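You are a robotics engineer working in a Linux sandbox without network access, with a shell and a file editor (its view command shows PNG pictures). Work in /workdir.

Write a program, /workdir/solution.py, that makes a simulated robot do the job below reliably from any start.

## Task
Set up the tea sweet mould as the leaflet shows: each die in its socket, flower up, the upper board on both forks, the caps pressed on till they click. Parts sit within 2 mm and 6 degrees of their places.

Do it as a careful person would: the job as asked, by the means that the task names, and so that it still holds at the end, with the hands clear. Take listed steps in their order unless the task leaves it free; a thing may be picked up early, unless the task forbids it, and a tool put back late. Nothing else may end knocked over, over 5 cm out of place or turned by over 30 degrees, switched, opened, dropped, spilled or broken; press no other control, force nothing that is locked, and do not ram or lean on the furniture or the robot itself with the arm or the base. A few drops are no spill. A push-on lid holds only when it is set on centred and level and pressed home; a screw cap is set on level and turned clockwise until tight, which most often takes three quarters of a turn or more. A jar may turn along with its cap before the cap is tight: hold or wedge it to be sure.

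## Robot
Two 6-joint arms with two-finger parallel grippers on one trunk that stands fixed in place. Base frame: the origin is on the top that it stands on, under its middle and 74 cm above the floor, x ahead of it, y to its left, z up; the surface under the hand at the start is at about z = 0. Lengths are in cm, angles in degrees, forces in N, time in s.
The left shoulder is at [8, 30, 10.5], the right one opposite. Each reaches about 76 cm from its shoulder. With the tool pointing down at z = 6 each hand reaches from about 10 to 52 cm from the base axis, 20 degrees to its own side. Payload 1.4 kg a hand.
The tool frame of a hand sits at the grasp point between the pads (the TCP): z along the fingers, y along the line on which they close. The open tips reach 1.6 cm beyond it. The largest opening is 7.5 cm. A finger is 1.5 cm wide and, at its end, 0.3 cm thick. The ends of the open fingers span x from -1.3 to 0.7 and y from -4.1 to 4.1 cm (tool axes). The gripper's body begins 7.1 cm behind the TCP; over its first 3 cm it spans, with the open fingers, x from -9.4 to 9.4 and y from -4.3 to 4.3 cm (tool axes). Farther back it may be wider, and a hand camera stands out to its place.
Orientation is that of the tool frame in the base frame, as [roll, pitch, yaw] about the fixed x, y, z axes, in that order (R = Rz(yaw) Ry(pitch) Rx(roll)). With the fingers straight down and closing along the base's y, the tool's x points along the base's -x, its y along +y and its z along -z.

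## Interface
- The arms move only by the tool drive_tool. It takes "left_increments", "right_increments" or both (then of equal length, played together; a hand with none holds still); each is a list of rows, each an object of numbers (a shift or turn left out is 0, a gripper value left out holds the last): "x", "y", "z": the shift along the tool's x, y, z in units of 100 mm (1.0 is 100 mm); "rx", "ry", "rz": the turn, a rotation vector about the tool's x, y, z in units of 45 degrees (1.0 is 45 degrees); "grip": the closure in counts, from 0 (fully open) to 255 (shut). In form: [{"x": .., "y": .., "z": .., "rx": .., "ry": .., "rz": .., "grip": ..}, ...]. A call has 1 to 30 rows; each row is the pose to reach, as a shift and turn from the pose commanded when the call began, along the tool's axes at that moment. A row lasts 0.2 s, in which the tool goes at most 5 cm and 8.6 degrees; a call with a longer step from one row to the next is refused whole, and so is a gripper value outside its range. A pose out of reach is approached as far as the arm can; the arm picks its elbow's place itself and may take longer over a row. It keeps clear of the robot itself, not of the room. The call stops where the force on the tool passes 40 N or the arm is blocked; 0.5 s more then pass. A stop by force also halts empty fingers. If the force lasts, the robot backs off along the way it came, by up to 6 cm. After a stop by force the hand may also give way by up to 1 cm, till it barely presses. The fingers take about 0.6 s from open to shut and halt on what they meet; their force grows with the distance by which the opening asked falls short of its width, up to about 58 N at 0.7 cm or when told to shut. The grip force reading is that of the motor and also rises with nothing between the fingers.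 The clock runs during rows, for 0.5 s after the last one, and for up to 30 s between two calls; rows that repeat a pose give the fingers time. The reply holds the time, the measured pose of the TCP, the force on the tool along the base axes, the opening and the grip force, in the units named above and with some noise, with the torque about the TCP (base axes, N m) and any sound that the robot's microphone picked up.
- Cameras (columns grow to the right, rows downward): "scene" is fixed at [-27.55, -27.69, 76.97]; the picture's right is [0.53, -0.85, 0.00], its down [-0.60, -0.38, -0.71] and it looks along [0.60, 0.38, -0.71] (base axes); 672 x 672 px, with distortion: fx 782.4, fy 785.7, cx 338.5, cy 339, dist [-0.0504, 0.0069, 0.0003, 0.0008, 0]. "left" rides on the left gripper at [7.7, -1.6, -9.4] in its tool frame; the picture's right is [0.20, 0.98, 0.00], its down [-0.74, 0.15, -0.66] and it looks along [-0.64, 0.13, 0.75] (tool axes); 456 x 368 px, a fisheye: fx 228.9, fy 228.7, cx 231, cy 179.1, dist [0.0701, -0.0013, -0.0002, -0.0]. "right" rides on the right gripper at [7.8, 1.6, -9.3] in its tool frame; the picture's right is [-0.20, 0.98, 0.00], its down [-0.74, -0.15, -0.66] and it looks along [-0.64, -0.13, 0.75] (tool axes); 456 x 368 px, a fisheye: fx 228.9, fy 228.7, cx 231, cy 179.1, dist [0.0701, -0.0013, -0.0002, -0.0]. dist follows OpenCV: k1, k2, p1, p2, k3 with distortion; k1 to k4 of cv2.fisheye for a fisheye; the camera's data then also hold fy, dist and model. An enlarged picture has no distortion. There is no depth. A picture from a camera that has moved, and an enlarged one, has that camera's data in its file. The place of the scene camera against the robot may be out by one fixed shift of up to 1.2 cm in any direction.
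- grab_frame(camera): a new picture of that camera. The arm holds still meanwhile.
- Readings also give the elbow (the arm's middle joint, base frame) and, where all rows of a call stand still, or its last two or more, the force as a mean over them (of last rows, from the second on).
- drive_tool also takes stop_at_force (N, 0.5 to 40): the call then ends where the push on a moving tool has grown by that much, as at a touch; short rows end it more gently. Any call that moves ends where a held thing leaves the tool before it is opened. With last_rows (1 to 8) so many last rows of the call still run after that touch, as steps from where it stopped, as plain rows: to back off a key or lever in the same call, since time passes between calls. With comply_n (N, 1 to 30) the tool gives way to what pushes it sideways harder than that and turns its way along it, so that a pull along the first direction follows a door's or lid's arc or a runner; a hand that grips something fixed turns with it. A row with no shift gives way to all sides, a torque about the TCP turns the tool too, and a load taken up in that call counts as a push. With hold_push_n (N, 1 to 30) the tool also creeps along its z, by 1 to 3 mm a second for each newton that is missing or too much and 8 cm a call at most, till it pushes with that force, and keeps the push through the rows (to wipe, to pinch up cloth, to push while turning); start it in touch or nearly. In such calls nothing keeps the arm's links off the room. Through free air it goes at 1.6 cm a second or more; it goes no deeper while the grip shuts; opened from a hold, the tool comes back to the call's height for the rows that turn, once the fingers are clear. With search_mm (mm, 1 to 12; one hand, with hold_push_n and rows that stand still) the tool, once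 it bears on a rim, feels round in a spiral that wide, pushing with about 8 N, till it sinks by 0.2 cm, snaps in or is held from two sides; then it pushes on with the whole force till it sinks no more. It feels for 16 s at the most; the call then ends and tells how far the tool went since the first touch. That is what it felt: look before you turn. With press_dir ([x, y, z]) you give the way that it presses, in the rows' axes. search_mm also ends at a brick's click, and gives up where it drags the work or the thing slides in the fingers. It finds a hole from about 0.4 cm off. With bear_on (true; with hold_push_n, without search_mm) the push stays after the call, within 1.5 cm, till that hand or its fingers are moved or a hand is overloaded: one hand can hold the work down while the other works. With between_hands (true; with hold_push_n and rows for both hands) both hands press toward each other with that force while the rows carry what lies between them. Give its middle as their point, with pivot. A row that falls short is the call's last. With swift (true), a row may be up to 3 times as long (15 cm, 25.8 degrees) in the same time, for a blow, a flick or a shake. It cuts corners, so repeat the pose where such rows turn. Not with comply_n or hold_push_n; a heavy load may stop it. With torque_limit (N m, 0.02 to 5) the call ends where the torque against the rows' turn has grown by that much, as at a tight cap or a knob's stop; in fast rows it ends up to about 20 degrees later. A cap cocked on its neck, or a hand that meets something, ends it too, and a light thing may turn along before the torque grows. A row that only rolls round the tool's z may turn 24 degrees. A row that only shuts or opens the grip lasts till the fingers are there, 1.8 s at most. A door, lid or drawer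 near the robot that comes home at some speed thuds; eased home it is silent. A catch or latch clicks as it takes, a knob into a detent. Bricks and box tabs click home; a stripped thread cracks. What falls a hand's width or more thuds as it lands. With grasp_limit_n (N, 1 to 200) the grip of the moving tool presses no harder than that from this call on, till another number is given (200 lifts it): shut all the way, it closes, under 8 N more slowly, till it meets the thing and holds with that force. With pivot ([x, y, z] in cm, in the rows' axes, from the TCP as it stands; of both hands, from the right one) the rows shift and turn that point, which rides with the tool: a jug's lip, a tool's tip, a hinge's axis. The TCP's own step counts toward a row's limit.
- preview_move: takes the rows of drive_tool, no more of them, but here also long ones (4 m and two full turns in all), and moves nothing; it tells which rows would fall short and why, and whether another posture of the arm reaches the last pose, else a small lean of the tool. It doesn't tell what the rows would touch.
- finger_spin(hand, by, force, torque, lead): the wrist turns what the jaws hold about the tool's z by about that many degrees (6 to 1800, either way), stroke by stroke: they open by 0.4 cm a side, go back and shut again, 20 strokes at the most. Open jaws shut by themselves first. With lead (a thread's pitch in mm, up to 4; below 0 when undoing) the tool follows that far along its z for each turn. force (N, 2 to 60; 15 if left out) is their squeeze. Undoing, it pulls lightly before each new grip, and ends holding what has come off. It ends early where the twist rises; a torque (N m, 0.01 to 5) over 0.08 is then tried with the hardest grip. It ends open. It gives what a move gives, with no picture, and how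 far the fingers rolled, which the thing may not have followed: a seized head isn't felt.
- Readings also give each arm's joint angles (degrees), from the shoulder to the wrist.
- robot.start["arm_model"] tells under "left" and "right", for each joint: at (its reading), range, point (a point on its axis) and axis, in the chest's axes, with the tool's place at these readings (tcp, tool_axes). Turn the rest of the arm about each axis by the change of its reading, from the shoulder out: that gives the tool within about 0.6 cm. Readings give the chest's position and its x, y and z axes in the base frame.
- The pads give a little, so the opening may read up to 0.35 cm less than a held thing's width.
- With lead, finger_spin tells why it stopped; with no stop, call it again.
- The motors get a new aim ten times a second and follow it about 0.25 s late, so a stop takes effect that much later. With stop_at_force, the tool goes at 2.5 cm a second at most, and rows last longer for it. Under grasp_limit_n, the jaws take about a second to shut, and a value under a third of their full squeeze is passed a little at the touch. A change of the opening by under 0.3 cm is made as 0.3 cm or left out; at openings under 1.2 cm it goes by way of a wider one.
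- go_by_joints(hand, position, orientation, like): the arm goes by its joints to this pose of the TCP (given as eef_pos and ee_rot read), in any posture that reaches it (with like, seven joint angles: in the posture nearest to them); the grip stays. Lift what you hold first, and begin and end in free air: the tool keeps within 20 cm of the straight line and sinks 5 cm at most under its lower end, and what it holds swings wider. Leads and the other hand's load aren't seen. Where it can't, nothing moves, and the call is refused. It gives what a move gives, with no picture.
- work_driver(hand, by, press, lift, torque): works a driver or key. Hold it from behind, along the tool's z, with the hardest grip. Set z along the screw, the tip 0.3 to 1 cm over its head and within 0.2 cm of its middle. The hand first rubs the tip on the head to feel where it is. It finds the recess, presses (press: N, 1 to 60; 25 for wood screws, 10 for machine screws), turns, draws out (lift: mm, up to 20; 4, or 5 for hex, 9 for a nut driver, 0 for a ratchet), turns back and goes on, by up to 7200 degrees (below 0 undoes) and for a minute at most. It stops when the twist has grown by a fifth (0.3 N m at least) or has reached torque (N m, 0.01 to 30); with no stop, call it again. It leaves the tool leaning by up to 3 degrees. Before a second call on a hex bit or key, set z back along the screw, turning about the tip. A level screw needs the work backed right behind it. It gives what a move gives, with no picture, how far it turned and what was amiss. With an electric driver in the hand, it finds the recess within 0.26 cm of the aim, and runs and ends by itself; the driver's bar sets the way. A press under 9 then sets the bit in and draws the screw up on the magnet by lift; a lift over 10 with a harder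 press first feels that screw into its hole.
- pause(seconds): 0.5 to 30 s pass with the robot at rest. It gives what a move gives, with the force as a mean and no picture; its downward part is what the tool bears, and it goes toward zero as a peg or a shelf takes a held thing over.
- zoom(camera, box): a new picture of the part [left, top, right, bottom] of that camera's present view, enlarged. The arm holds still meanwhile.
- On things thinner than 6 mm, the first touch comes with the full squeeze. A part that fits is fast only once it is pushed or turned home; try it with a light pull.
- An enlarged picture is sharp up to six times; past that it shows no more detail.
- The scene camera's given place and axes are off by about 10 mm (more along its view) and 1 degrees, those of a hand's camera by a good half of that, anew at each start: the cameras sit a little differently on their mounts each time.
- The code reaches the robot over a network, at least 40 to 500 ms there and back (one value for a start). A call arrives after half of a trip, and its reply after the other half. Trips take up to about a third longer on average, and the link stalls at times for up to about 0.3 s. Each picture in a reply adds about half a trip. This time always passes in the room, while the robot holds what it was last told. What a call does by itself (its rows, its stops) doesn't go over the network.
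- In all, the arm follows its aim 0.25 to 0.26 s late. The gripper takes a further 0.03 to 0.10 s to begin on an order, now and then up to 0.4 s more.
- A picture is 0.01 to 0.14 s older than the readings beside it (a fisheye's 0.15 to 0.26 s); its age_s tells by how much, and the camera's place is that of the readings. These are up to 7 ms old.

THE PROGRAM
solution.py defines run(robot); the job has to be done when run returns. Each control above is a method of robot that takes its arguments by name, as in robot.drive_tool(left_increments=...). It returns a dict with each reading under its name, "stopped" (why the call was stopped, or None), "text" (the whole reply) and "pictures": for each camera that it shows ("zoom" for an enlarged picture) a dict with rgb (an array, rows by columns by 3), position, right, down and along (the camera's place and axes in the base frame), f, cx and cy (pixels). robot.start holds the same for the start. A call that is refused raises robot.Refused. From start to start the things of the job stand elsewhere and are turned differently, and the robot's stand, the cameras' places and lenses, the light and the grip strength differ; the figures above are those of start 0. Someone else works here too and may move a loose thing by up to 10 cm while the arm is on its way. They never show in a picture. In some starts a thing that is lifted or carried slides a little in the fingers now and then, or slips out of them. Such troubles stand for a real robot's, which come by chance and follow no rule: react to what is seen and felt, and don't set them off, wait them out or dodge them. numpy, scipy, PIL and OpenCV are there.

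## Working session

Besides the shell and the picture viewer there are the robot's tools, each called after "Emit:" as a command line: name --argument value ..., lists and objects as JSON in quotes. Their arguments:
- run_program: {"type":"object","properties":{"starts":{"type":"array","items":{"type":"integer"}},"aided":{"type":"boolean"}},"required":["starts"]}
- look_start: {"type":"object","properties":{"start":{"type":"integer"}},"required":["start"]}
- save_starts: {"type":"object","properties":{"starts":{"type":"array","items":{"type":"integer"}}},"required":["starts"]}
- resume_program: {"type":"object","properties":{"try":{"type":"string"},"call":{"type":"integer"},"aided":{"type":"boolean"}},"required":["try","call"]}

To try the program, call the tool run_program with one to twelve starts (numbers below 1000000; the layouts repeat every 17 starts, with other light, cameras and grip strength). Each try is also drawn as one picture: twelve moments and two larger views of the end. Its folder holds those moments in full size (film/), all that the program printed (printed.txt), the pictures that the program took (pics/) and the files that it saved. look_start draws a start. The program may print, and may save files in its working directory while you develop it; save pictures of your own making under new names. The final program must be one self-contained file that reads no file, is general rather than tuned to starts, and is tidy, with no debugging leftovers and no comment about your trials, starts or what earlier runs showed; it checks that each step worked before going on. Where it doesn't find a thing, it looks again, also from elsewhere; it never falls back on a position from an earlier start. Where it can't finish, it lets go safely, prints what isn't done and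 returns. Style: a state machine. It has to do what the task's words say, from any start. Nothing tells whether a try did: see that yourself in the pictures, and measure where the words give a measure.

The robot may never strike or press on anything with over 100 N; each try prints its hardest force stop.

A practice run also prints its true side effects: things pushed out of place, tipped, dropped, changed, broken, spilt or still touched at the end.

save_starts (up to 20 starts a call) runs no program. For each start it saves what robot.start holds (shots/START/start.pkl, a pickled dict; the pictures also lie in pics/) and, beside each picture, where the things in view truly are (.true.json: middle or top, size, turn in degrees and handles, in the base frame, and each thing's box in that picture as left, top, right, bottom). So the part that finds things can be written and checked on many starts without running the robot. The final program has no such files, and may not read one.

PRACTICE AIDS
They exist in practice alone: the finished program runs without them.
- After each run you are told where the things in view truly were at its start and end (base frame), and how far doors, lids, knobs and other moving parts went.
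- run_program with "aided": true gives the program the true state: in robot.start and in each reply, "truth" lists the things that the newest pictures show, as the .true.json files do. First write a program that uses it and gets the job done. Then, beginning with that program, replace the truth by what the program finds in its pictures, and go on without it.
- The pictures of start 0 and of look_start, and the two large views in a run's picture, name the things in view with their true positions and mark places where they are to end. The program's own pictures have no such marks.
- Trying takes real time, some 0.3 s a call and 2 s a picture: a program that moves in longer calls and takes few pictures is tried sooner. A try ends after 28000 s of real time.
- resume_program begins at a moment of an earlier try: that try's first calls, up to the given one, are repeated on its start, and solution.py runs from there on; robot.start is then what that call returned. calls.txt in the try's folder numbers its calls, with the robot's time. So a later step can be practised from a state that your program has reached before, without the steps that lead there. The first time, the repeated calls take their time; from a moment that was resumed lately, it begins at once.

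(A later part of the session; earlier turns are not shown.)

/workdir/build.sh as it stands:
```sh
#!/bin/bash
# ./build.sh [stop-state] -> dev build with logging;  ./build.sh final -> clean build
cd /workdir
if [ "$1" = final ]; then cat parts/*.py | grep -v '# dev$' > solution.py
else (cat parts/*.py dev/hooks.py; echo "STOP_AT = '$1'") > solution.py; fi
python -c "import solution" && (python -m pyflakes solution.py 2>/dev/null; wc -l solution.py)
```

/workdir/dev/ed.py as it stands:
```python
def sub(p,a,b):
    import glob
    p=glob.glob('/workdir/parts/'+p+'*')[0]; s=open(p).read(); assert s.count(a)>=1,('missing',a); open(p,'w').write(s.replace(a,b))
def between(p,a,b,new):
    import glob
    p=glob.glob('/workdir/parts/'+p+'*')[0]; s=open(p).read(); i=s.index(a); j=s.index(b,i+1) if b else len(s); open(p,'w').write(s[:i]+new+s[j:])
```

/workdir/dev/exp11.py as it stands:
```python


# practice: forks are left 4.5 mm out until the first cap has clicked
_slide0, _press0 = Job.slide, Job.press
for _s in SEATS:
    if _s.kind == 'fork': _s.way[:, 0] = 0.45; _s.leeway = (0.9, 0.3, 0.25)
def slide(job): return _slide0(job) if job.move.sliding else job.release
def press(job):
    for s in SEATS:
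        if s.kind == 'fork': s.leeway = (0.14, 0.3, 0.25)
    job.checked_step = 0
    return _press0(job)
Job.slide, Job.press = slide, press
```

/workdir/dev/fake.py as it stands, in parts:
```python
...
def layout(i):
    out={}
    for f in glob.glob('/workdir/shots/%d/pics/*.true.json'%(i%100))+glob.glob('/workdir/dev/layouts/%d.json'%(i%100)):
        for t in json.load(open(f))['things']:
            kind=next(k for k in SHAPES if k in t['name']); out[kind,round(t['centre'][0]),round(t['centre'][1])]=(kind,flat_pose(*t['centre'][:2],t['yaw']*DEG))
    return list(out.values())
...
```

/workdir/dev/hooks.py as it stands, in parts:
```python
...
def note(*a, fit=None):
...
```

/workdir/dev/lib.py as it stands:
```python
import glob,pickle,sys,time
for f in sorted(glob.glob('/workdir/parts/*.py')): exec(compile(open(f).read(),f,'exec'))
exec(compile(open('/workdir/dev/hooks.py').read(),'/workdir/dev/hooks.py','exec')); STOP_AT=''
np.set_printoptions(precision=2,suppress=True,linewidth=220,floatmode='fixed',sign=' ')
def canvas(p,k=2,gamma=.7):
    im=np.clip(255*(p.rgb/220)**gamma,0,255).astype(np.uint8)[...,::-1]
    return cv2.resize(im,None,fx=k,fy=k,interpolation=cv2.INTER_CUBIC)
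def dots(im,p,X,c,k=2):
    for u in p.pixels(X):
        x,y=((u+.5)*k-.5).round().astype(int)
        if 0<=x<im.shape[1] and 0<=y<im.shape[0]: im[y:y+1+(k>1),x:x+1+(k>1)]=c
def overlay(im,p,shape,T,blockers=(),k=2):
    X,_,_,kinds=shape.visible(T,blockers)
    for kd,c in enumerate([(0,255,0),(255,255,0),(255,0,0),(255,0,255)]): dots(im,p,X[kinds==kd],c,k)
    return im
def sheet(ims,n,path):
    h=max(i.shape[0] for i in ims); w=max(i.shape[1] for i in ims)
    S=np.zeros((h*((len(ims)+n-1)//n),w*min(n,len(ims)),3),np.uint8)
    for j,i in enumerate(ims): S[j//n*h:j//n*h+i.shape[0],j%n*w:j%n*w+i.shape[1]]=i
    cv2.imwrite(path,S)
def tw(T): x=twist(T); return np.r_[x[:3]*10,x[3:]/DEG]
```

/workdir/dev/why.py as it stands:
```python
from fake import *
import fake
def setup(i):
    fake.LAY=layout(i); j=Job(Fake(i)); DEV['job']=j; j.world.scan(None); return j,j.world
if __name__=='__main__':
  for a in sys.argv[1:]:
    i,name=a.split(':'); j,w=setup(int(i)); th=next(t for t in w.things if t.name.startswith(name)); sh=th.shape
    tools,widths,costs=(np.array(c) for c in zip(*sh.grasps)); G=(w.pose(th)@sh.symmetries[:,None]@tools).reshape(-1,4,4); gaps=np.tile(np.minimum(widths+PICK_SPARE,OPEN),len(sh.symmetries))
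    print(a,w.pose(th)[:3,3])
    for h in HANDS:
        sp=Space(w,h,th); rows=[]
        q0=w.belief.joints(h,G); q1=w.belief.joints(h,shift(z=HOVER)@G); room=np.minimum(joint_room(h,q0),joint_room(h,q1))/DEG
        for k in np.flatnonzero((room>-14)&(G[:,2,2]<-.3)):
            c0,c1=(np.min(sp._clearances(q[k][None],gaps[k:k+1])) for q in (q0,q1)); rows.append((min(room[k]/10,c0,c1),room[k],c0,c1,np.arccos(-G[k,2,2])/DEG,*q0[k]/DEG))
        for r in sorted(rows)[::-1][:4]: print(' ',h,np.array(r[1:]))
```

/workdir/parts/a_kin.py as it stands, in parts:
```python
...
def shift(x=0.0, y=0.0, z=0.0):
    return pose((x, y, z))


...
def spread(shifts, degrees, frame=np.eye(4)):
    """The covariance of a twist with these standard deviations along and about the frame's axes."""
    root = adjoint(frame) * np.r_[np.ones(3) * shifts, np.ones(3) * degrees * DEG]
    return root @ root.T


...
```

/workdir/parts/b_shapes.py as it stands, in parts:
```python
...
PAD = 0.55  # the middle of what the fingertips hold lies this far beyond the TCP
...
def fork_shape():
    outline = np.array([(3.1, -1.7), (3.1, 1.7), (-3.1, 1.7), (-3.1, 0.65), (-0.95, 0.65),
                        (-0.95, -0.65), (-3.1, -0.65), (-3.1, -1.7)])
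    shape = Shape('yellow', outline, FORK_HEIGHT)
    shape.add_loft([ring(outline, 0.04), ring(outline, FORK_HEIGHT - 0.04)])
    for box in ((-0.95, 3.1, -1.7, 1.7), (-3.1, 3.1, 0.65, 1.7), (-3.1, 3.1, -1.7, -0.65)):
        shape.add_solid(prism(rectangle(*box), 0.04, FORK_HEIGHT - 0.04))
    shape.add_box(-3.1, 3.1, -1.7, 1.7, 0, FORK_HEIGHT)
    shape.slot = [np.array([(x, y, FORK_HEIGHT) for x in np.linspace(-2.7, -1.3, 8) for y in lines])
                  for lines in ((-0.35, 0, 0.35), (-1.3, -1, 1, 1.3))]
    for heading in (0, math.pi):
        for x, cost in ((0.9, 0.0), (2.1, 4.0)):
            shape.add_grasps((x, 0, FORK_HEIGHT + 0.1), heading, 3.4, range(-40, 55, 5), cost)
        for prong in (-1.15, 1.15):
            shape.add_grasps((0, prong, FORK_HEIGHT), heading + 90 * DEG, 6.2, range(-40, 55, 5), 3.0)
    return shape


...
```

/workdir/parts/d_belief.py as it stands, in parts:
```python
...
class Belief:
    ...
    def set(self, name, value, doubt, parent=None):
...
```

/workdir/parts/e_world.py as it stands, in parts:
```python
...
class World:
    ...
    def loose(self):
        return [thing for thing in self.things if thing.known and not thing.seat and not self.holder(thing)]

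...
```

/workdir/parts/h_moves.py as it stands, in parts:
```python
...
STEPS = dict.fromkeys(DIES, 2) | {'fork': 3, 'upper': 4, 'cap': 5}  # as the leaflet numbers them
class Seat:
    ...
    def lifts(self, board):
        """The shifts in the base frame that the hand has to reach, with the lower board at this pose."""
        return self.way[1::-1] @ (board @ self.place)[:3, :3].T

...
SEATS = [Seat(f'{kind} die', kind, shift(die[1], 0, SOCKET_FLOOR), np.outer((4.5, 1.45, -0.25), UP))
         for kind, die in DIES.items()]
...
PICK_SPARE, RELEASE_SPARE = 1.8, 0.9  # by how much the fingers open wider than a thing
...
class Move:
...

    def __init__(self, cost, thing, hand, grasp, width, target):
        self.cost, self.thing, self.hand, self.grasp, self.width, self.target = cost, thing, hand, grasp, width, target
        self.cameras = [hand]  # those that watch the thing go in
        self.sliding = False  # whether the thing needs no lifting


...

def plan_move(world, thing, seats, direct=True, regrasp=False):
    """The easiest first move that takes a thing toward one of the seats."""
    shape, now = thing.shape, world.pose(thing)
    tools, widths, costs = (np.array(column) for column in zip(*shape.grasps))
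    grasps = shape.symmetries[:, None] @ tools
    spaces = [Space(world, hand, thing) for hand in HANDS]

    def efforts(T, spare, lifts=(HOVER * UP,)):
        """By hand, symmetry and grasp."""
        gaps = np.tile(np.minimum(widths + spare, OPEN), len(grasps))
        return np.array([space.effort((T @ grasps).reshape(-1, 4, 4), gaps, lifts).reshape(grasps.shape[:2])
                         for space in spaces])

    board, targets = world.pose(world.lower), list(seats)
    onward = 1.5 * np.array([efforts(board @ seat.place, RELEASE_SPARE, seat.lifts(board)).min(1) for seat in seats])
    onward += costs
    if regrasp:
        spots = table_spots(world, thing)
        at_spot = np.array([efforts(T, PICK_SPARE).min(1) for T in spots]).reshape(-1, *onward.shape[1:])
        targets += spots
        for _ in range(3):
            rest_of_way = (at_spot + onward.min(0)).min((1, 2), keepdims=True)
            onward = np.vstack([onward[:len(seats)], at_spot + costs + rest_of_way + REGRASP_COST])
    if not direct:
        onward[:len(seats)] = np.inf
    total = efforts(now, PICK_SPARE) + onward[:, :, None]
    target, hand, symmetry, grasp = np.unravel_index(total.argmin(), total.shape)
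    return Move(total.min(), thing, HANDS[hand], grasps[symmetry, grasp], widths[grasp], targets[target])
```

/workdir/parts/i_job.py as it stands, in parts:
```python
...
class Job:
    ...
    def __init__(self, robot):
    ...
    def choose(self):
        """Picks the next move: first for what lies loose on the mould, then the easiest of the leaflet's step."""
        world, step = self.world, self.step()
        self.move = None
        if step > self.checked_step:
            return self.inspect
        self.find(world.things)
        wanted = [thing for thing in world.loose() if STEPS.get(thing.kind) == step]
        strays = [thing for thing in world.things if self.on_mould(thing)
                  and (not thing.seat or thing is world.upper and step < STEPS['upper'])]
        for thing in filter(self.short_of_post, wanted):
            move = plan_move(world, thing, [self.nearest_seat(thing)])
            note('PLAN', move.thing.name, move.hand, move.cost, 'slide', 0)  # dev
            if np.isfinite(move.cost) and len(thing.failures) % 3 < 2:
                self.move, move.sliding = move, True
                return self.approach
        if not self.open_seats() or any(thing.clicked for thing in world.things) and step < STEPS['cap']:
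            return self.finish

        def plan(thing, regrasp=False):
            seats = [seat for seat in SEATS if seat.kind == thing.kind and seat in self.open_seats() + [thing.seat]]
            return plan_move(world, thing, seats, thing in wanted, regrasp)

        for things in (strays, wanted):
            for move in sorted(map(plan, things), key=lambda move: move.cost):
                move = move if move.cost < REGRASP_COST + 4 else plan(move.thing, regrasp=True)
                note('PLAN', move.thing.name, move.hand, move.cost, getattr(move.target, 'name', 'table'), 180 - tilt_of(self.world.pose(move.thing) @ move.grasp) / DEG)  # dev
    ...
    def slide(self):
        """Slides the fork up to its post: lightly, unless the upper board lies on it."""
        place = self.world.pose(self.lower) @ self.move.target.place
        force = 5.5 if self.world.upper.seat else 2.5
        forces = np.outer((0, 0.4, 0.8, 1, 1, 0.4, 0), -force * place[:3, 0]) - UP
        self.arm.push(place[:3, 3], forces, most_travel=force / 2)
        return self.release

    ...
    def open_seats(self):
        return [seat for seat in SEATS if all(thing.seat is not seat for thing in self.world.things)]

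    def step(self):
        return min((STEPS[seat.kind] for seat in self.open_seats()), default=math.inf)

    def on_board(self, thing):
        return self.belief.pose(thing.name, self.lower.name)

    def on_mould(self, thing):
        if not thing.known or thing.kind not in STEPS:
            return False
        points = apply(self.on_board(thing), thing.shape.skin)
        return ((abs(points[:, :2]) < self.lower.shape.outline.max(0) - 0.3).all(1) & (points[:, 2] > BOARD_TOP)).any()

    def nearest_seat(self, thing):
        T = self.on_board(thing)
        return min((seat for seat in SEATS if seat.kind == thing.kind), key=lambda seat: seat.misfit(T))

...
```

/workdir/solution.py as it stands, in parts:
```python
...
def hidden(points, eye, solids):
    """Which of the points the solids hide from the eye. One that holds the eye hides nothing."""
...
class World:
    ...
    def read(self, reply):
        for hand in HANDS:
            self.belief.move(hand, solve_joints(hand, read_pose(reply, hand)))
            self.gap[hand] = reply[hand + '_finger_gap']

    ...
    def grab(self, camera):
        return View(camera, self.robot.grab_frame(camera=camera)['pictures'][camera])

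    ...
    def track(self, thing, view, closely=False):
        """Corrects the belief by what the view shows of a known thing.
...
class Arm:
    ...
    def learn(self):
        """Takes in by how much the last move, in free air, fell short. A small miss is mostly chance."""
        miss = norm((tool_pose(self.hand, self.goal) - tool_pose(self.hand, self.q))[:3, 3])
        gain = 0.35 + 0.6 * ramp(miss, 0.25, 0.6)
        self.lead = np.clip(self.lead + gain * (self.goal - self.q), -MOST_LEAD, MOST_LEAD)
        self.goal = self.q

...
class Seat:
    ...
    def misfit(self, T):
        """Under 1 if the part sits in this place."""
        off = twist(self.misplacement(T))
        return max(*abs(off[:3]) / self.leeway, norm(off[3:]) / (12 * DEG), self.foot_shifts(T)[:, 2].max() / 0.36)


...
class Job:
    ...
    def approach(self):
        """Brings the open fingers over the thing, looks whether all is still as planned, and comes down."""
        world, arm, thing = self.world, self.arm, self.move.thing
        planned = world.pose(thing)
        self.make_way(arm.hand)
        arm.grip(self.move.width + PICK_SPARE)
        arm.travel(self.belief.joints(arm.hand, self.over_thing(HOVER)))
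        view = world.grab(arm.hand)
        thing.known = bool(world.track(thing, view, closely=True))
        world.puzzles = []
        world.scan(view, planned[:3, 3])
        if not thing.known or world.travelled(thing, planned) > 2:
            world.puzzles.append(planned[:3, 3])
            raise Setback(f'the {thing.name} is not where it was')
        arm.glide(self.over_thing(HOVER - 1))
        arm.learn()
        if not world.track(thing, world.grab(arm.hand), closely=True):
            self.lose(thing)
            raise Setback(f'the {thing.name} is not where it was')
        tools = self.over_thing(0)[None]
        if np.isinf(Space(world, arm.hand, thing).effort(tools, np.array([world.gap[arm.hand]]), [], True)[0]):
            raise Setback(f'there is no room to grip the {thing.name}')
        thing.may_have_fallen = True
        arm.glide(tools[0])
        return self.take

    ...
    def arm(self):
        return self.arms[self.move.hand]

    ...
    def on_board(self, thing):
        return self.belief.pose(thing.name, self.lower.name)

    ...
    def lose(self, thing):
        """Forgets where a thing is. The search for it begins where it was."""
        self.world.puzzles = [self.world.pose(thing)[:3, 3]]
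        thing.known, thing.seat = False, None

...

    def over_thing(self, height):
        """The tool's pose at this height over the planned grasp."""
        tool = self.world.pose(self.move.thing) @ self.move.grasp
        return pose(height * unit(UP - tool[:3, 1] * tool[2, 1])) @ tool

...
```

```bash
cd /workdir/dev && cat > e1.py <<'EOF'
from ed import *
sub('b', "for x, cost in ((0.9, 0.0), (2.1, 4.0)):", "for x, cost in ((0.9, 0.0), (2.1, 4.0), (2.6, 12.0)):")
sub('i', """        for thing in filter(self.short_of_post, wanted):
            move = plan_move(world, thing, [self.nearest_seat(thing)])
            note('PLAN', move.thing.name, move.hand, move.cost, 'slide', 0)  # dev
            if np.isfinite(move.cost) and len(thing.failures) % 3 < 2:
                self.move, move.sliding = move, True
                return self.approach
        if not self.open_seats() or any(thing.clicked for thing in world.things) and step < STEPS['cap']:
            return self.finish
""", """        for thing in filter(self.short_of_post, world.loose()):
            move = plan_move(world, thing, [self.nearest_seat(thing)], sliding=True)
            note('PLAN', move.thing.name, move.hand, move.cost, 'slide', 0)  # dev
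            if np.isfinite(move.cost) and len(thing.failures) % 4 < 3:
                self.move = move
                return self.approach
        if not wanted:
            return self.finish
""")
sub('i', """    def step(self):
        return min((STEPS[seat.kind] for seat in self.open_seats()), default=math.inf)
""", """    def step(self):
        \"\"\"The leaflet's first step that is yet to do. Once a cap has clicked, the mould stays shut.\"\"\"
        shut = any(thing.clicked for thing in self.world.things)
        return min((STEPS[seat.kind] for seat in self.open_seats() if seat.kind == 'cap' or not shut), default=math.inf)
""")
sub('i', """        force = 5.5 if self.world.upper.seat else 2.5
""", """        force = min(5.5 + 3 * len(self.move.thing.failures), 12) if self.world.upper.seat else 2.5
""")
sub('h', """    def __init__(self, cost, thing, hand, grasp, width, target):""", """    def __init__(self, cost, thing, hand, grasp, width, target, sliding):""")
sub('h', "self.sliding = False  # whether", "self.sliding = sliding  # whether")
sub('h', "def plan_move(world, thing, seats, direct=True, regrasp=False):", "def plan_move(world, thing, seats, direct=True, regrasp=False, sliding=False):")
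sub('h', """    onward = 1.5 * np.array([efforts(board @ seat.place, RELEASE_SPARE, seat.lifts(board)).min(1) for seat in seats])
    onward += costs
""", """    onward = np.array([efforts(board @ seat.place, RELEASE_SPARE, () if sliding else seat.lifts(board)).min(1)
                       for seat in seats]) * 1.5 + costs
""")
sub('h', "widths[grasp], targets[target])", "widths[grasp], targets[target], sliding)")
EOF
python e1.py && cd .. && ./build.sh && cd dev && cat > sl.py <<'EOF'
import sys
args=sys.argv[1:]; sys.argv=sys.argv[:1]
from why import *
for i in map(int,args):
    if len(layout(i))!=12: continue
    j,w=setup(i); used=[]
    for t in w.things:
        s=next((s for s in SEATS if s.kind==t.kind and s not in used),None)
        if s: used.append(s); t.seat=s; w.belief.set(t.name,s.place@shift(.3 if t.kind=='fork' else 0),spread(.01,.1),j.lower.name)
    out=[]
    for t in w.things:
        if t.kind=='fork':
            for t.impasses in (0,3):
                m=plan_move(w,t,[t.seat],sliding=True); out.append('%s %.1f x%.1f'%(m.hand[0],m.cost,(m.grasp@shift(z=PAD))[0,3]))
    print(i,out)
EOF
python sl.py 1 2 3 4 5 6 7 8 9 10 11 13 14 15 16
```

```text
2253 solution.py
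1 ['r 4.6 x2.1', 'r 4.6 x2.1', 'r 7.8 x2.1', 'r 7.8 x2.1']
2 ['r 4.5 x2.1', 'r 4.5 x2.1', 'r 7.0 x2.1', 'r 7.0 x2.1']
3 ['r 4.8 x2.1', 'r 4.8 x2.1', 'l 6.3 x2.2', 'l 6.3 x2.2']
4 ['r 7.6 x2.2', 'r 7.6 x2.2', 'l 4.8 x2.1', 'l 4.8 x2.1']
5 ['r 5.1 x2.1', 'r 5.1 x2.1', 'l 4.8 x2.1', 'l 4.8 x2.1']
6 ['l 5.5 x2.1', 'l 5.5 x2.1', 'l 7.4 x2.1', 'l 7.4 x2.1']
7 ['r 5.1 x2.1', 'r 5.1 x2.1', 'r 20.4 x2.5', 'r 20.4 x2.5']
8 ['r 6.1 x2.1', 'r 6.1 x2.1', 'r 5.2 x2.1', 'r 5.2 x2.1']
9 ['l 7.4 x2.2', 'l 7.4 x2.2', 'r 18.1 x2.5', 'r 18.1 x2.5']
10 ['l 6.1 x2.1', 'l 6.1 x2.1', 'r 7.6 x2.2', 'r 7.6 x2.2']
11 ['r 6.2 x2.2', 'r 6.2 x2.2', 'l 4.7 x2.1', 'l 4.7 x2.1']
13 ['r 7.6 x2.2', 'r 7.6 x2.2', 'l 4.8 x2.1', 'l 4.8 x2.1']
14 ['r 5.7 x2.1', 'r 5.7 x2.1', 'r 4.4 x2.1', 'r 4.4 x2.1']
15 ['l inf x1.1', 'l inf x1.1', 'l 7.4 x2.2', 'l 7.4 x2.2']
16 ['r 5.0 x2.1', 'r 5.0 x2.1', 'l 7.6 x2.2', 'l 7.6 x2.2']
```

```bash
cd /workdir/dev && cat > e1.py <<'EOF'
from ed import *
sub('i', """        \"\"\"The leaflet's first step that is yet to do. Once a cap has clicked, the mould stays shut.\"\"\"
        shut = any(thing.clicked for thing in self.world.things)
        return min((STEPS[seat.kind] for seat in self.open_seats() if seat.kind == 'cap' or not shut), default=math.inf)
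""", """        \"\"\"The leaflet's first step that is yet to do.\"\"\"
        return min((STEPS[seat.kind] for seat in self.open_seats() if not self.locked(seat.kind)), default=math.inf)

    def locked(self, kind):
        \"\"\"Whether a cap that has clicked keeps such parts from being put in or taken out.\"\"\"
        return kind != 'cap' and any(thing.clicked for thing in self.world.things)
""")
sub('i', """        strays = [thing for thing in world.things if self.on_mould(thing)
""", """        strays = [thing for thing in world.things if self.on_mould(thing) and not self.locked(thing.kind)
""")
EOF
python e1.py && cd .. && ./build.sh && cd dev && timeout 550 python fake.py 3 7 9 15
```

```text
2256 solution.pyTraceback (most recent call last):
  File "/workdir/dev/fake.py", line 53, in <module>
    t=time.time(); DEV['job']=j=Job(_Rec(Fake(i))); j.run()
                                                    ~~~~~^^
  File "/workdir/parts/i_job.py", line 23, in run
    state = state()
  File "/workdir/parts/i_job.py", line 90, in choose
    for thing in filter(self.short_of_post, world.loose()):
                 ~~~~~~^^^^^^^^^^^^^^^^^^^^^^^^^^^^^^^^^^^
  File "/workdir/parts/i_job.py", line 312, in short_of_post
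    seat, T = self.nearest_seat(thing), self.on_board(thing)
              ~~~~~~~~~~~~~~~~~^^^^^^^
  File "/workdir/parts/i_job.py", line 308, in nearest_seat
    return min((seat for seat in SEATS if seat.kind == thing.kind), key=lambda seat: seat.misfit(T))
ValueError: min() iterable argument is empty
```

```bash
cd /workdir/dev && cat > e1.py <<'EOF'
from ed import *
sub('i', """        seat, T = self.nearest_seat(thing), self.on_board(thing)
        return thing.kind == 'fork' and any(seat.misfit(T @ shift(-x)) < 1 for x in np.arange(0, 1.2, 0.1))
""", """        return thing.kind == 'fork' and any(self.nearest_seat(thing).misfit(self.on_board(thing) @ shift(-x)) < 1
                                            for x in np.arange(0, 1.2, 0.1))
""")
EOF
python e1.py && cd .. && ./build.sh && cd dev && (timeout 550 python fake.py 3 7 & timeout 550 python fake.py 9 15; wait); cd .. && ./build.sh && cat dev/exp11.py >> solution.py
```

```text
2256 solution.py
3 cpu 9 sim 520 rou:L0/10 squ:L1/15 dia:R2/25 ova:R3/25 hex:L4/30 for:R1/10 for:R9/35 upp:R2/20 cap:R0/10 cap:L1/20 {}
9 cpu 13 sim 555 dia:L0/5 squ:R1/15 rou:R2/15 ova:L5/10 hex:L6/20 for:R6/35 for:R8/15 upp:L3/25 cap:R1/20 cap:R3/30 {}
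15 cpu 12 sim 526 squ:R1/15 hex:R2/20 ova:R4/25 dia:R4/20 rou:R7/10 for:R8/35 for:R7/10>T for:L1/14 upp:R4/25 cap:R1/15 cap:R3/30 {}
7 cpu 17 sim 554 hex:R0/10 squ:R1/15 rou:R1/20 dia:R4/20 ova:L17/45>T ova:R1/12 for:R5/15 for:R14/30>T for:R3/29 upp:R2/15 cap:R0/10 cap:R2/25 {}
2256 solution.py
```

Emit:
run_program --starts '[7,9,11,3]' --aided true

```text
start 7: the program ran to its end; ended at 817 s after 584 calls; force stops 0; side effects: none; picture: runs/027_start7/film.png
truly, at the start (base frame, cm): lower die board middle [45.2, -20.9, 4.3], turned 123.0 degrees; round sweet die middle [29.4, 4.2, 2.0], turned 80.0 degrees; square sweet die middle [23.7, 8.8, 2.0], turned 152.0 degrees; oval sweet die middle [13.5, -25.1, 2.0], turned -50.0 degrees; hexagonal sweet die middle [17.6, -5.4, 2.0], turned 46.0 degrees; diamond sweet die middle [38.2, 5.7, 2.0], turned 32.0 degrees; upper cup board middle [29.6, -25.9, 1.2], turned -70.0 degrees; spacer fork middle [53.6, -14.1, 0.8], turned 128.0 degrees; spacer fork middle [60.3, -42.1, 0.8], turned 69.0 degrees; red post cap middle [46.9, -37.2, 1.1], turned 136.0 degrees; red post cap middle [38.1, -54.1, 1.1], turned -24.0 degrees; sweet mould leaflet middle [65.7, -4.5, 13.3], turned -46.0 degrees
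truly, at the end (base frame, cm): lower die board middle [45.3, -20.9, 4.3], turned 123.0 degrees; round sweet die middle [50.6, -29.0, 4.6], turned 56.0 degrees; square sweet die middle [47.9, -24.9, 4.6], turned 123.0 degrees; oval sweet die middle [45.3, -20.9, 4.6], turned -57.0 degrees; hexagonal sweet die middle [42.6, -16.9, 4.6], turned 3.0 degrees; diamond sweet die middle [40.0, -12.9, 4.6], turned 123.0 degrees; upper cup board middle [45.3, -20.9, 6.4], turned 123.0 degrees; spacer fork middle [36.4, -7.4, 4.4], turned 123.0 degrees; spacer fork middle [54.3, -34.6, 4.4], turned -57.0 degrees; red post cap middle [37.4, -9.0, 8.7], turned -96.0 degrees; red post cap middle [53.1, -32.9, 8.7], turned 31.0 degrees
Not done: the fork by the round die is not in its place.

start 9: the program ran to its end; ended at 864 s after 595 calls; force stops 0; side effects: none; picture: runs/027_start9/film.png
truly, at the start (base frame, cm): lower die board middle [38.4, -0.6, 4.3], turned 129.0 degrees; round sweet die middle [20.0, 4.0, 2.0], turned -174.0 degrees; square sweet die middle [21.0, 14.0, 2.0], turned -14.0 degrees; oval sweet die middle [10.5, -1.3, 2.0], turned 53.0 degrees; hexagonal sweet die middle [6.0, -9.9, 2.0], turned 35.0 degrees; diamond sweet die middle [26.0, 21.3, 2.0], turned 50.0 degrees; upper cup board middle [30.7, -18.7, 1.2], turned 152.0 degrees; spacer fork middle [33.2, -47.7, 0.8], turned 121.0 degrees; spacer fork middle [54.8, -19.2, 0.8], turned 1.0 degrees; red post cap middle [62.3, -36.9, 1.1], turned -157.0 degrees; red post cap middle [47.6, -39.6, 1.1], turned -152.0 degrees; sweet mould leaflet middle [54.5, 15.4, 13.3], turned -44.0 degrees
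truly, at the end (base frame, cm): lower die board middle [38.3, -0.6, 4.3], turned 130.0 degrees; round sweet die middle [44.4, -8.0, 4.6], turned 152.0 degrees; square sweet die middle [41.4, -4.3, 4.6], turned -50.0 degrees; oval sweet die middle [38.3, -0.7, 4.6], turned -51.0 degrees; hexagonal sweet die middle [35.3, 3.1, 4.6], turned -52.0 degrees; diamond sweet die middle [32.2, 6.8, 4.6], turned -51.0 degrees; upper cup board middle [38.3, -0.6, 6.4], turned 130.0 degrees; spacer fork middle [48.7, -13.3, 4.4], turned -51.0 degrees; spacer fork middle [28.1, 11.6, 4.4], turned 130.0 degrees; red post cap middle [29.2, 10.4, 8.7], turned -93.0 degrees; red post cap middle [47.4, -11.7, 8.7], turned -119.0 degrees
Not done: the fork by the round die is not in its place.

start 11: the program ran to its end; ended at 771 s after 552 calls; force stops 0; side effects: none; picture: runs/027_start11/film.png
truly, at the start (base frame, cm): lower die board middle [35.4, 1.4, 4.3], turned -95.0 degrees; round sweet die middle [14.4, 35.1, 2.0], turned 103.0 degrees; square sweet die middle [38.0, 25.4, 2.0], turned -75.0 degrees; oval sweet die middle [14.3, 18.8, 2.0], turned 174.0 degrees; hexagonal sweet die middle [26.5, 40.7, 2.0], turned 41.0 degrees; diamond sweet die middle [14.1, 5.4, 2.0], turned -78.0 degrees; upper cup board middle [26.6, 1.3, 1.2], turned -95.0 degrees; spacer fork middle [45.9, 4.7, 0.8], turned 99.0 degrees; spacer fork middle [40.9, -22.6, 0.8], turned 46.0 degrees; red post cap middle [26.9, -19.8, 1.1], turned 143.0 degrees; red post cap middle [24.6, -31.5, 1.1], turned 75.0 degrees; sweet mould leaflet middle [61.9, -0.9, 13.3], turned -102.0 degrees
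truly, at the end (base frame, cm): lower die board middle [35.4, 1.6, 4.3], turned -95.0 degrees; round sweet die middle [36.2, 11.2, 4.6], turned 86.0 degrees; square sweet die middle [35.8, 6.4, 4.6], turned -94.0 degrees; oval sweet die middle [35.4, 1.7, 4.6], turned 85.0 degrees; hexagonal sweet die middle [35.0, -3.1, 4.6], turned -95.0 degrees; diamond sweet die middle [34.6, -7.9, 4.6], turned -95.0 degrees; upper cup board middle [35.4, 1.6, 6.4], turned -95.0 degrees; spacer fork middle [36.7, 17.5, 4.4], turned 84.0 degrees; spacer fork middle [34.1, -14.3, 4.4], turned -94.0 degrees; red post cap middle [34.3, -12.6, 8.7], turned 125.0 degrees; red post cap middle [36.5, 15.9, 8.7], turned 170.0 degrees

start 3: the program ran to its end; ended at 921 s after 530 calls; force stops 0; side effects: none; picture: runs/027_start3/film.png
truly, at the start (base frame, cm): lower die board middle [39.3, -3.4, 4.3], turned -87.0 degrees; round sweet die middle [30.8, 9.6, 2.0], turned 167.0 degrees; square sweet die middle [49.4, 15.3, 2.0], turned 165.0 degrees; oval sweet die middle [51.0, -2.5, 2.0], turned 13.0 degrees; hexagonal sweet die middle [57.7, 17.7, 2.0], turned -178.0 degrees; diamond sweet die middle [21.4, 17.1, 2.0], turned 162.0 degrees; upper cup board middle [15.4, -4.8, 1.2], turned -82.0 degrees; spacer fork middle [47.1, -29.7, 0.8], turned -77.0 degrees; spacer fork middle [34.1, -33.5, 0.8], turned 35.0 degrees; red post cap middle [27.9, -1.8, 1.1], turned -73.0 degrees; red post cap middle [29.6, -15.1, 1.1], turned 54.0 degrees; sweet mould leaflet middle [65.5, -9.0, 13.3], turned -91.0 degrees
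truly, at the end (base frame, cm): lower die board middle [39.3, -3.4, 4.3], turned -87.0 degrees; round sweet die middle [38.8, 6.1, 4.6], turned 160.0 degrees; square sweet die middle [39.1, 1.3, 4.6], turned -177.0 degrees; oval sweet die middle [39.3, -3.4, 4.6], turned 93.0 degrees; hexagonal sweet die middle [39.6, -8.2, 4.6], turned 153.0 degrees; diamond sweet die middle [39.8, -13.0, 4.6], turned 93.0 degrees; upper cup board middle [39.3, -3.5, 6.4], turned -87.0 degrees; spacer fork middle [38.4, 12.4, 4.4], turned 93.0 degrees; spacer fork middle [40.2, -19.3, 4.4], turned -86.0 degrees; red post cap middle [40.1, -17.7, 8.7], turned -130.0 degrees; red post cap middle [38.5, 10.8, 8.7], turned 83.0 degrees
```

```bash
cd /workdir && for s in 7 9; do echo == $s; ./n $s | awk '$1>=470' | grep -E "PLAN|JUDGED fork|SETBACK|STATE slide|gap|grasp error" | cut -c1-130; done
```

```text
== 7
481 652s JUDGED fork by the round die True 4.52 [6.3 -0.3 0.1 0.1 -0.1 -0.7]
485 659s JUDGED fork by the diamond die True 2.69 [3.8 -0.2 0.1 -0.1 -0.1 -0.9]
486 659s PLAN fork 1 right 20.22 slide 0
489 666s SETBACK the fork 1 is not where it was
495 675s PLAN fork 1 right 25.27 slide 0
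498 682s SETBACK the fork 1 is not where it was
528 732s PLAN fork 2 right 5.03 slide 0
537 748s grasp error [-0.5 0.3 -0.9 -0.0 0.1 0.1]
538 751s gap 3.31 3.40
538 751s STATE slide
544 758s JUDGED fork by the diamond die None 0.35 [0.5 0.1 0.2 0.1 0.6 -1.0]
544 758s PLAN cap 2 right 2.06 cap by the round die 20.00
554 777s grasp error [-0.9 0.3 -1.5 -0.0 -0.1 0.6]
555 778s grasp error [-0.8 -0.0 -0.9 0.1 -0.1 0.3]
556 780s gap 2.44 2.60
578 806s JUDGED fork by the round die True 8.67 [12.1 3.5 -10.3 0.2 0.1 -1.1]
582 810s JUDGED fork by the diamond die None 0.35 [0.5 0.1 0.1 0.1 0.1 -0.9]
== 9
486 670s JUDGED fork by the round die True 3.65 [5.1 -0.6 -0.1 0.1 0.1 -0.4]
493 684s JUDGED fork by the diamond die True 3.41 [4.8 -0.1 0.1 -0.0 -0.1 0.1]
493 684s PLAN fork 1 right 17.91 slide 0
497 696s SETBACK the fork 1 is not where it was
505 705s PLAN fork 1 right 23.21 slide 0
508 713s SETBACK the fork 1 is not where it was
517 729s PLAN fork 1 right 28.86 slide 0
517 729s PLAN fork 2 left 7.52 slide 0
527 743s grasp error [0.4 -1.0 -0.2 0.1 0.1 0.1]
528 745s gap 3.29 3.40
528 745s STATE slide
534 753s JUDGED fork by the diamond die True 1.40 [2.0 0.5 0.1 -0.2 -0.3 0.5]
534 753s SETBACK the fork by the diamond die is not in its place
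542 769s JUDGED fork by the round die True 3.15 [4.4 -1.1 0.8 0.1 -0.2 -0.4]
548 780s JUDGED fork by the diamond die True 0.76 [1.1 0.4 -0.2 -0.2 -0.2 0.5]
548 780s PLAN fork 1 right 28.94 slide 0
548 780s PLAN cap 1 right 3.33 cap by the diamond die 30.00
558 798s grasp error [-0.3 1.2 -1.8 0.2 0.1 0.3]
559 800s grasp error [2.0 0.2 1.9 0.2 0.1 0.2]
560 801s grasp error [0.8 0.2 1.2 0.2 -0.1 0.2]
561 803s gap 2.42 2.60
584 833s JUDGED fork by the round die True 3.20 [4.5 -1.1 0.8 0.1 -0.2 -0.4]
592 852s JUDGED fork by the diamond die True 0.69 [1.0 0.6 -0.1 -0.1 -0.1 0.3]
593 852s PLAN fork 1 right 28.59 slide 0
```

```bash
cd /workdir && grep -n "def track" -A42 parts/e_world.py
```

```text
135:    def track(self, thing, view, closely=False):
136-        """Corrects the belief by what the view shows of a known thing.
137-
138-        Gives True if it is seen, False if it should show but doesn't, and None if the view can't tell.
139-        """
140-        name, shape, belief = thing.name, self.look_of(thing), self.belief
141-        guess, doubt = belief.pose(name, view.frame), belief.doubt(name, view.frame)
142-        blockers = self.blockers(view.frame, thing)
143-        alike = [other for other in self.things if other is not thing and other.shape.colour == shape.colour]
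144-        backdrop = self._solids(view.frame, alike, 0.05)
145-        points = shape.visible(guess, blockers)[0]
146-        if view.picture.shows(view.picture.pixels(points)).sum() * shape.spacing < 1.8 * shape.radius:
147-            return None
148-        pictures = (self.enlarge(view, points) if closely else view.enlarged) + [view.picture]
149-        setting = blockers, backdrop, 0.0 if shape.colour == 'yellow' else 0.5
150-        vague = np.trace(doubt[:3, :3]) + np.trace(doubt[3:, 3:]) * shape.radius ** 2 / 3 > 0.35 ** 2
151-        doubt = doubt + spread(0.05, 6 / shape.radius)
152-
153-        def unexpected(fit):
154-            return belief.surprise(name, view.frame, fit) > UNLIKELY
155-
156-        def merit(fit):
157-            return min(fit.quality, BAD_FIT) if fit.quality < CLEAR_FIT and unexpected(fit) else fit.quality
158-
159-        def improved(fit, shifts, swing):
160-            wider = Fit(shape, pictures, guess, doubt + self._stirred(thing, shifts, swing), *setting)
161-            return wider if merit(wider.search(0.4).refine()) > merit(fit) - 0.01 else fit
162-
163-        best = Fit(shape, pictures, guess, doubt, *setting).refine()
164-        best = improved(best, 0, 0) if vague else best
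165-        if best.quality < CLEAR_FIT or unexpected(best):
166-            if not closely and not view.enlarged:
167-                return self.track(thing, view, closely=True)
168-            note('  first', name, view.camera, fit=best)  # dev
169-            for stir in ((0.5, 0.05), (0.4, 0.4), (0.8, 0.7)):
170-                best = improved(best, *stir)
171-                if best.quality > SURE_FIT:
172-                    break
173-        note('track', name, view.camera, belief.surprise(name, view.frame, best), fit=best)  # dev
174-        if merit(best) < GOOD_FIT:
175-            plain = best.sharpness * shape.radius > 18 and best.expected > 3 * shape.radius
176-            return False if plain and best.quality < BAD_FIT else None
177-        if unexpected(best):
```

```bash
cd /workdir/dev && cat > e1.py <<'EOF'
from ed import *
sub('i', "        thing.known = bool(world.track(thing, view, closely=True))\n", "        thing.known = self.located(view)\n")
sub('i', """        arm.learn()
        if not world.track(thing, world.grab(arm.hand), closely=True):
            self.lose(thing)
""", """        arm.learn()
        if not self.located(world.grab(arm.hand)):
            self.lose(thing)
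""")
sub('i', """    def over_thing(self, height):
""", """    def located(self, view):
        \"\"\"Whether the view shows the thing that is to be gripped, or the mould in which it lies hidden.\"\"\"
        seen = self.world.track(self.move.thing, view, closely=True)
        return bool(self.world.track(self.lower, view) if seen is None and self.move.sliding else seen)

    def over_thing(self, height):
""")
EOF
python e1.py && cd .. && ./build.sh && cat dev/exp11.py >> solution.py
```

```text
2261 solution.py
```

Emit:
run_program --starts '[7,9]' --aided true

```text
start 7: the program ran to its end; ended at 858 s after 604 calls; force stops 0; side effects: none; picture: runs/028_start7/film.png
truly, at the start (base frame, cm): lower die board middle [45.2, -20.9, 4.3], turned 123.0 degrees; round sweet die middle [29.4, 4.2, 2.0], turned 80.0 degrees; square sweet die middle [23.7, 8.8, 2.0], turned 152.0 degrees; oval sweet die middle [13.5, -25.1, 2.0], turned -50.0 degrees; hexagonal sweet die middle [17.6, -5.4, 2.0], turned 46.0 degrees; diamond sweet die middle [38.2, 5.7, 2.0], turned 32.0 degrees; upper cup board middle [29.6, -25.9, 1.2], turned -70.0 degrees; spacer fork middle [53.6, -14.1, 0.8], turned 128.0 degrees; spacer fork middle [60.3, -42.1, 0.8], turned 69.0 degrees; red post cap middle [46.9, -37.2, 1.1], turned 136.0 degrees; red post cap middle [38.1, -54.1, 1.1], turned -24.0 degrees; sweet mould leaflet middle [65.7, -4.5, 13.3], turned -46.0 degrees
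truly, at the end (base frame, cm): lower die board middle [45.2, -20.9, 4.3], turned 124.0 degrees; round sweet die middle [50.5, -28.9, 4.6], turned 56.0 degrees; square sweet die middle [47.8, -24.9, 4.6], turned 124.0 degrees; oval sweet die middle [45.2, -20.9, 4.6], turned -57.0 degrees; hexagonal sweet die middle [42.6, -16.9, 4.6], turned 3.0 degrees; diamond sweet die middle [39.9, -12.9, 4.6], turned 123.0 degrees; upper cup board middle [45.2, -20.9, 6.4], turned 124.0 degrees; spacer fork middle [36.4, -7.7, 4.4], turned 124.0 degrees; spacer fork middle [54.2, -34.5, 4.4], turned -57.0 degrees; red post cap middle [53.1, -32.8, 8.7], turned 101.0 degrees; red post cap middle [37.3, -9.0, 8.7], turned 46.0 degrees
Not done: the fork by the round die is not in its place.

start 9: the program ran to its end; ended at 910 s after 660 calls; force stops 0; side effects: none; picture: runs/028_start9/film.png
truly, at the start (base frame, cm): lower die board middle [38.4, -0.6, 4.3], turned 129.0 degrees; round sweet die middle [20.0, 4.0, 2.0], turned -174.0 degrees; square sweet die middle [21.0, 14.0, 2.0], turned -14.0 degrees; oval sweet die middle [10.5, -1.3, 2.0], turned 53.0 degrees; hexagonal sweet die middle [6.0, -9.9, 2.0], turned 35.0 degrees; diamond sweet die middle [26.0, 21.3, 2.0], turned 50.0 degrees; upper cup board middle [30.7, -18.7, 1.2], turned 152.0 degrees; spacer fork middle [33.2, -47.7, 0.8], turned 121.0 degrees; spacer fork middle [54.8, -19.2, 0.8], turned 1.0 degrees; red post cap middle [62.3, -36.9, 1.1], turned -157.0 degrees; red post cap middle [47.6, -39.6, 1.1], turned -152.0 degrees; sweet mould leaflet middle [54.5, 15.4, 13.3], turned -44.0 degrees
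truly, at the end (base frame, cm): lower die board middle [38.4, -0.6, 4.3], turned 129.0 degrees; round sweet die middle [44.4, -8.0, 4.6], turned 151.0 degrees; square sweet die middle [41.4, -4.3, 4.6], turned -51.0 degrees; oval sweet die middle [38.4, -0.6, 4.6], turned -51.0 degrees; hexagonal sweet die middle [35.3, 3.2, 4.6], turned -52.0 degrees; diamond sweet die middle [32.3, 6.9, 4.6], turned 129.0 degrees; upper cup board middle [38.4, -0.6, 6.4], turned 129.0 degrees; spacer fork middle [48.3, -12.9, 4.4], turned -51.0 degrees; spacer fork middle [28.4, 11.8, 4.4], turned 129.0 degrees; red post cap middle [29.4, 10.6, 8.7], turned -95.0 degrees; red post cap middle [47.3, -11.7, 8.7], turned -105.0 degrees
```

```bash
cd /workdir && for s in 7; do echo == $s; ./n $s | awk '$1>=470' | grep -E "PLAN|JUDGED fork|SETBACK|STATE slide|gap|track fork 1" | cut -c1-150; done; ./build.sh final; grep -n "note(" solution.py; awk 'length>120' solution.py | head; cat > /tmp/unused.py <<'EOF'
import ast,re,collections
src=open('/workdir/solution.py').read(); t=ast.parse(src)
words=collections.Counter(re.findall(r'\w+',src))
names=set()
for n in ast.walk(t):
    if isinstance(n,(ast.FunctionDef,ast.ClassDef)): names.add(n.name)
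    if isinstance(n,ast.Name) and isinstance(n.ctx,ast.Store): names.add(n.id)
    if isinstance(n,ast.Attribute) and isinstance(n.ctx,ast.Store): names.add(n.attr)
    if isinstance(n,ast.alias): names.add((n.asname or n.name).split('.')[0])
loads={n.id for n in ast.walk(t) if isinstance(n,ast.Name) and isinstance(n.ctx,ast.Load)}|{n.attr for n in ast.walk(t) if isinstance(n,ast.Attribute) and isinstance(n.ctx,ast.Load)}
print('unused',sorted(names-loads))
for f in ast.walk(t):
    if isinstance(f,ast.FunctionDef):
        st={n.id for n in ast.walk(f) if isinstance(n,ast.Name) and isinstance(n.ctx,ast.Store)}|{a.arg for a in f.args.args}
        ld={n.id for n in ast.walk(f) if isinstance(n,ast.Name) and isinstance(n.ctx,ast.Load)}
        if st-ld-{'_','self'}: print(f.name,st-ld-{'_','self'})
import builtins
defined=names|{a.arg for n in ast.walk(t) if isinstance(n,ast.arguments) for a in n.args+n.kwonlyargs+[x for x in (n.vararg,n.kwarg) if x]}|set(dir(builtins))|{n.name for n in ast.walk(t) if isinstance(n,ast.ExceptHandler)}
print('undefined',{n.id for n in ast.walk(t) if isinstance(n,ast.Name)}-defined)
EOF
python /tmp/unused.py
```

```text
== 7
473 653s gap 2.44 2.60
495 685s track fork 1 right 1.37 F281 q0.89 p0.00 e9 s45 [3.2 0.1 -0.2 -0.0 0.7 -0.1]
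495 685s JUDGED fork by the round die True 3.99 [5.6 0.0 0.1 -0.0 -0.1 -0.2]
499 689s JUDGED fork by the diamond die True 2.87 [4.0 -0.1 -0.1 -0.1 -0.1 0.3]
500 689s PLAN fork 1 right 19.86 slide 0
503 696s SETBACK the fork 1 is not where it was
509 705s PLAN fork 1 right 25.01 slide 0
512 713s SETBACK the fork 1 is not where it was
537 756s PLAN fork 1 right 30.15 slide 0
540 764s SETBACK the fork 1 is not where it was
546 773s PLAN fork 1 right 35.40 slide 0
546 773s PLAN fork 2 right 5.01 slide 0
557 795s gap 3.31 3.40
557 795s STATE slide
563 802s JUDGED fork by the diamond die None 0.47 [0.7 0.4 0.5 0.4 1.0 0.2]
563 802s PLAN fork 1 right 35.77 slide 0
563 802s PLAN cap 1 right 2.03 cap by the round die 25.01
574 819s gap 2.46 2.60
597 848s track fork 1 right 1.02 F332 q0.87 p0.00 e11 s51 [-0.5 -0.1 -0.0 -0.2 -0.0 -0.0]
597 848s JUDGED fork by the round die True 4.27 [6.0 0.0 -0.6 -0.3 0.2 -0.7]
602 852s JUDGED fork by the diamond die True 0.32 [0.5 0.1 0.1 0.1 0.1 0.2]
603 852s PLAN fork 1 right 35.69 slide 0
2188 solution.py
unused ['_', 'done', 'overlap', 'wrap']
visible {'backdrop'}
follow {'done'}
undefined set()
```

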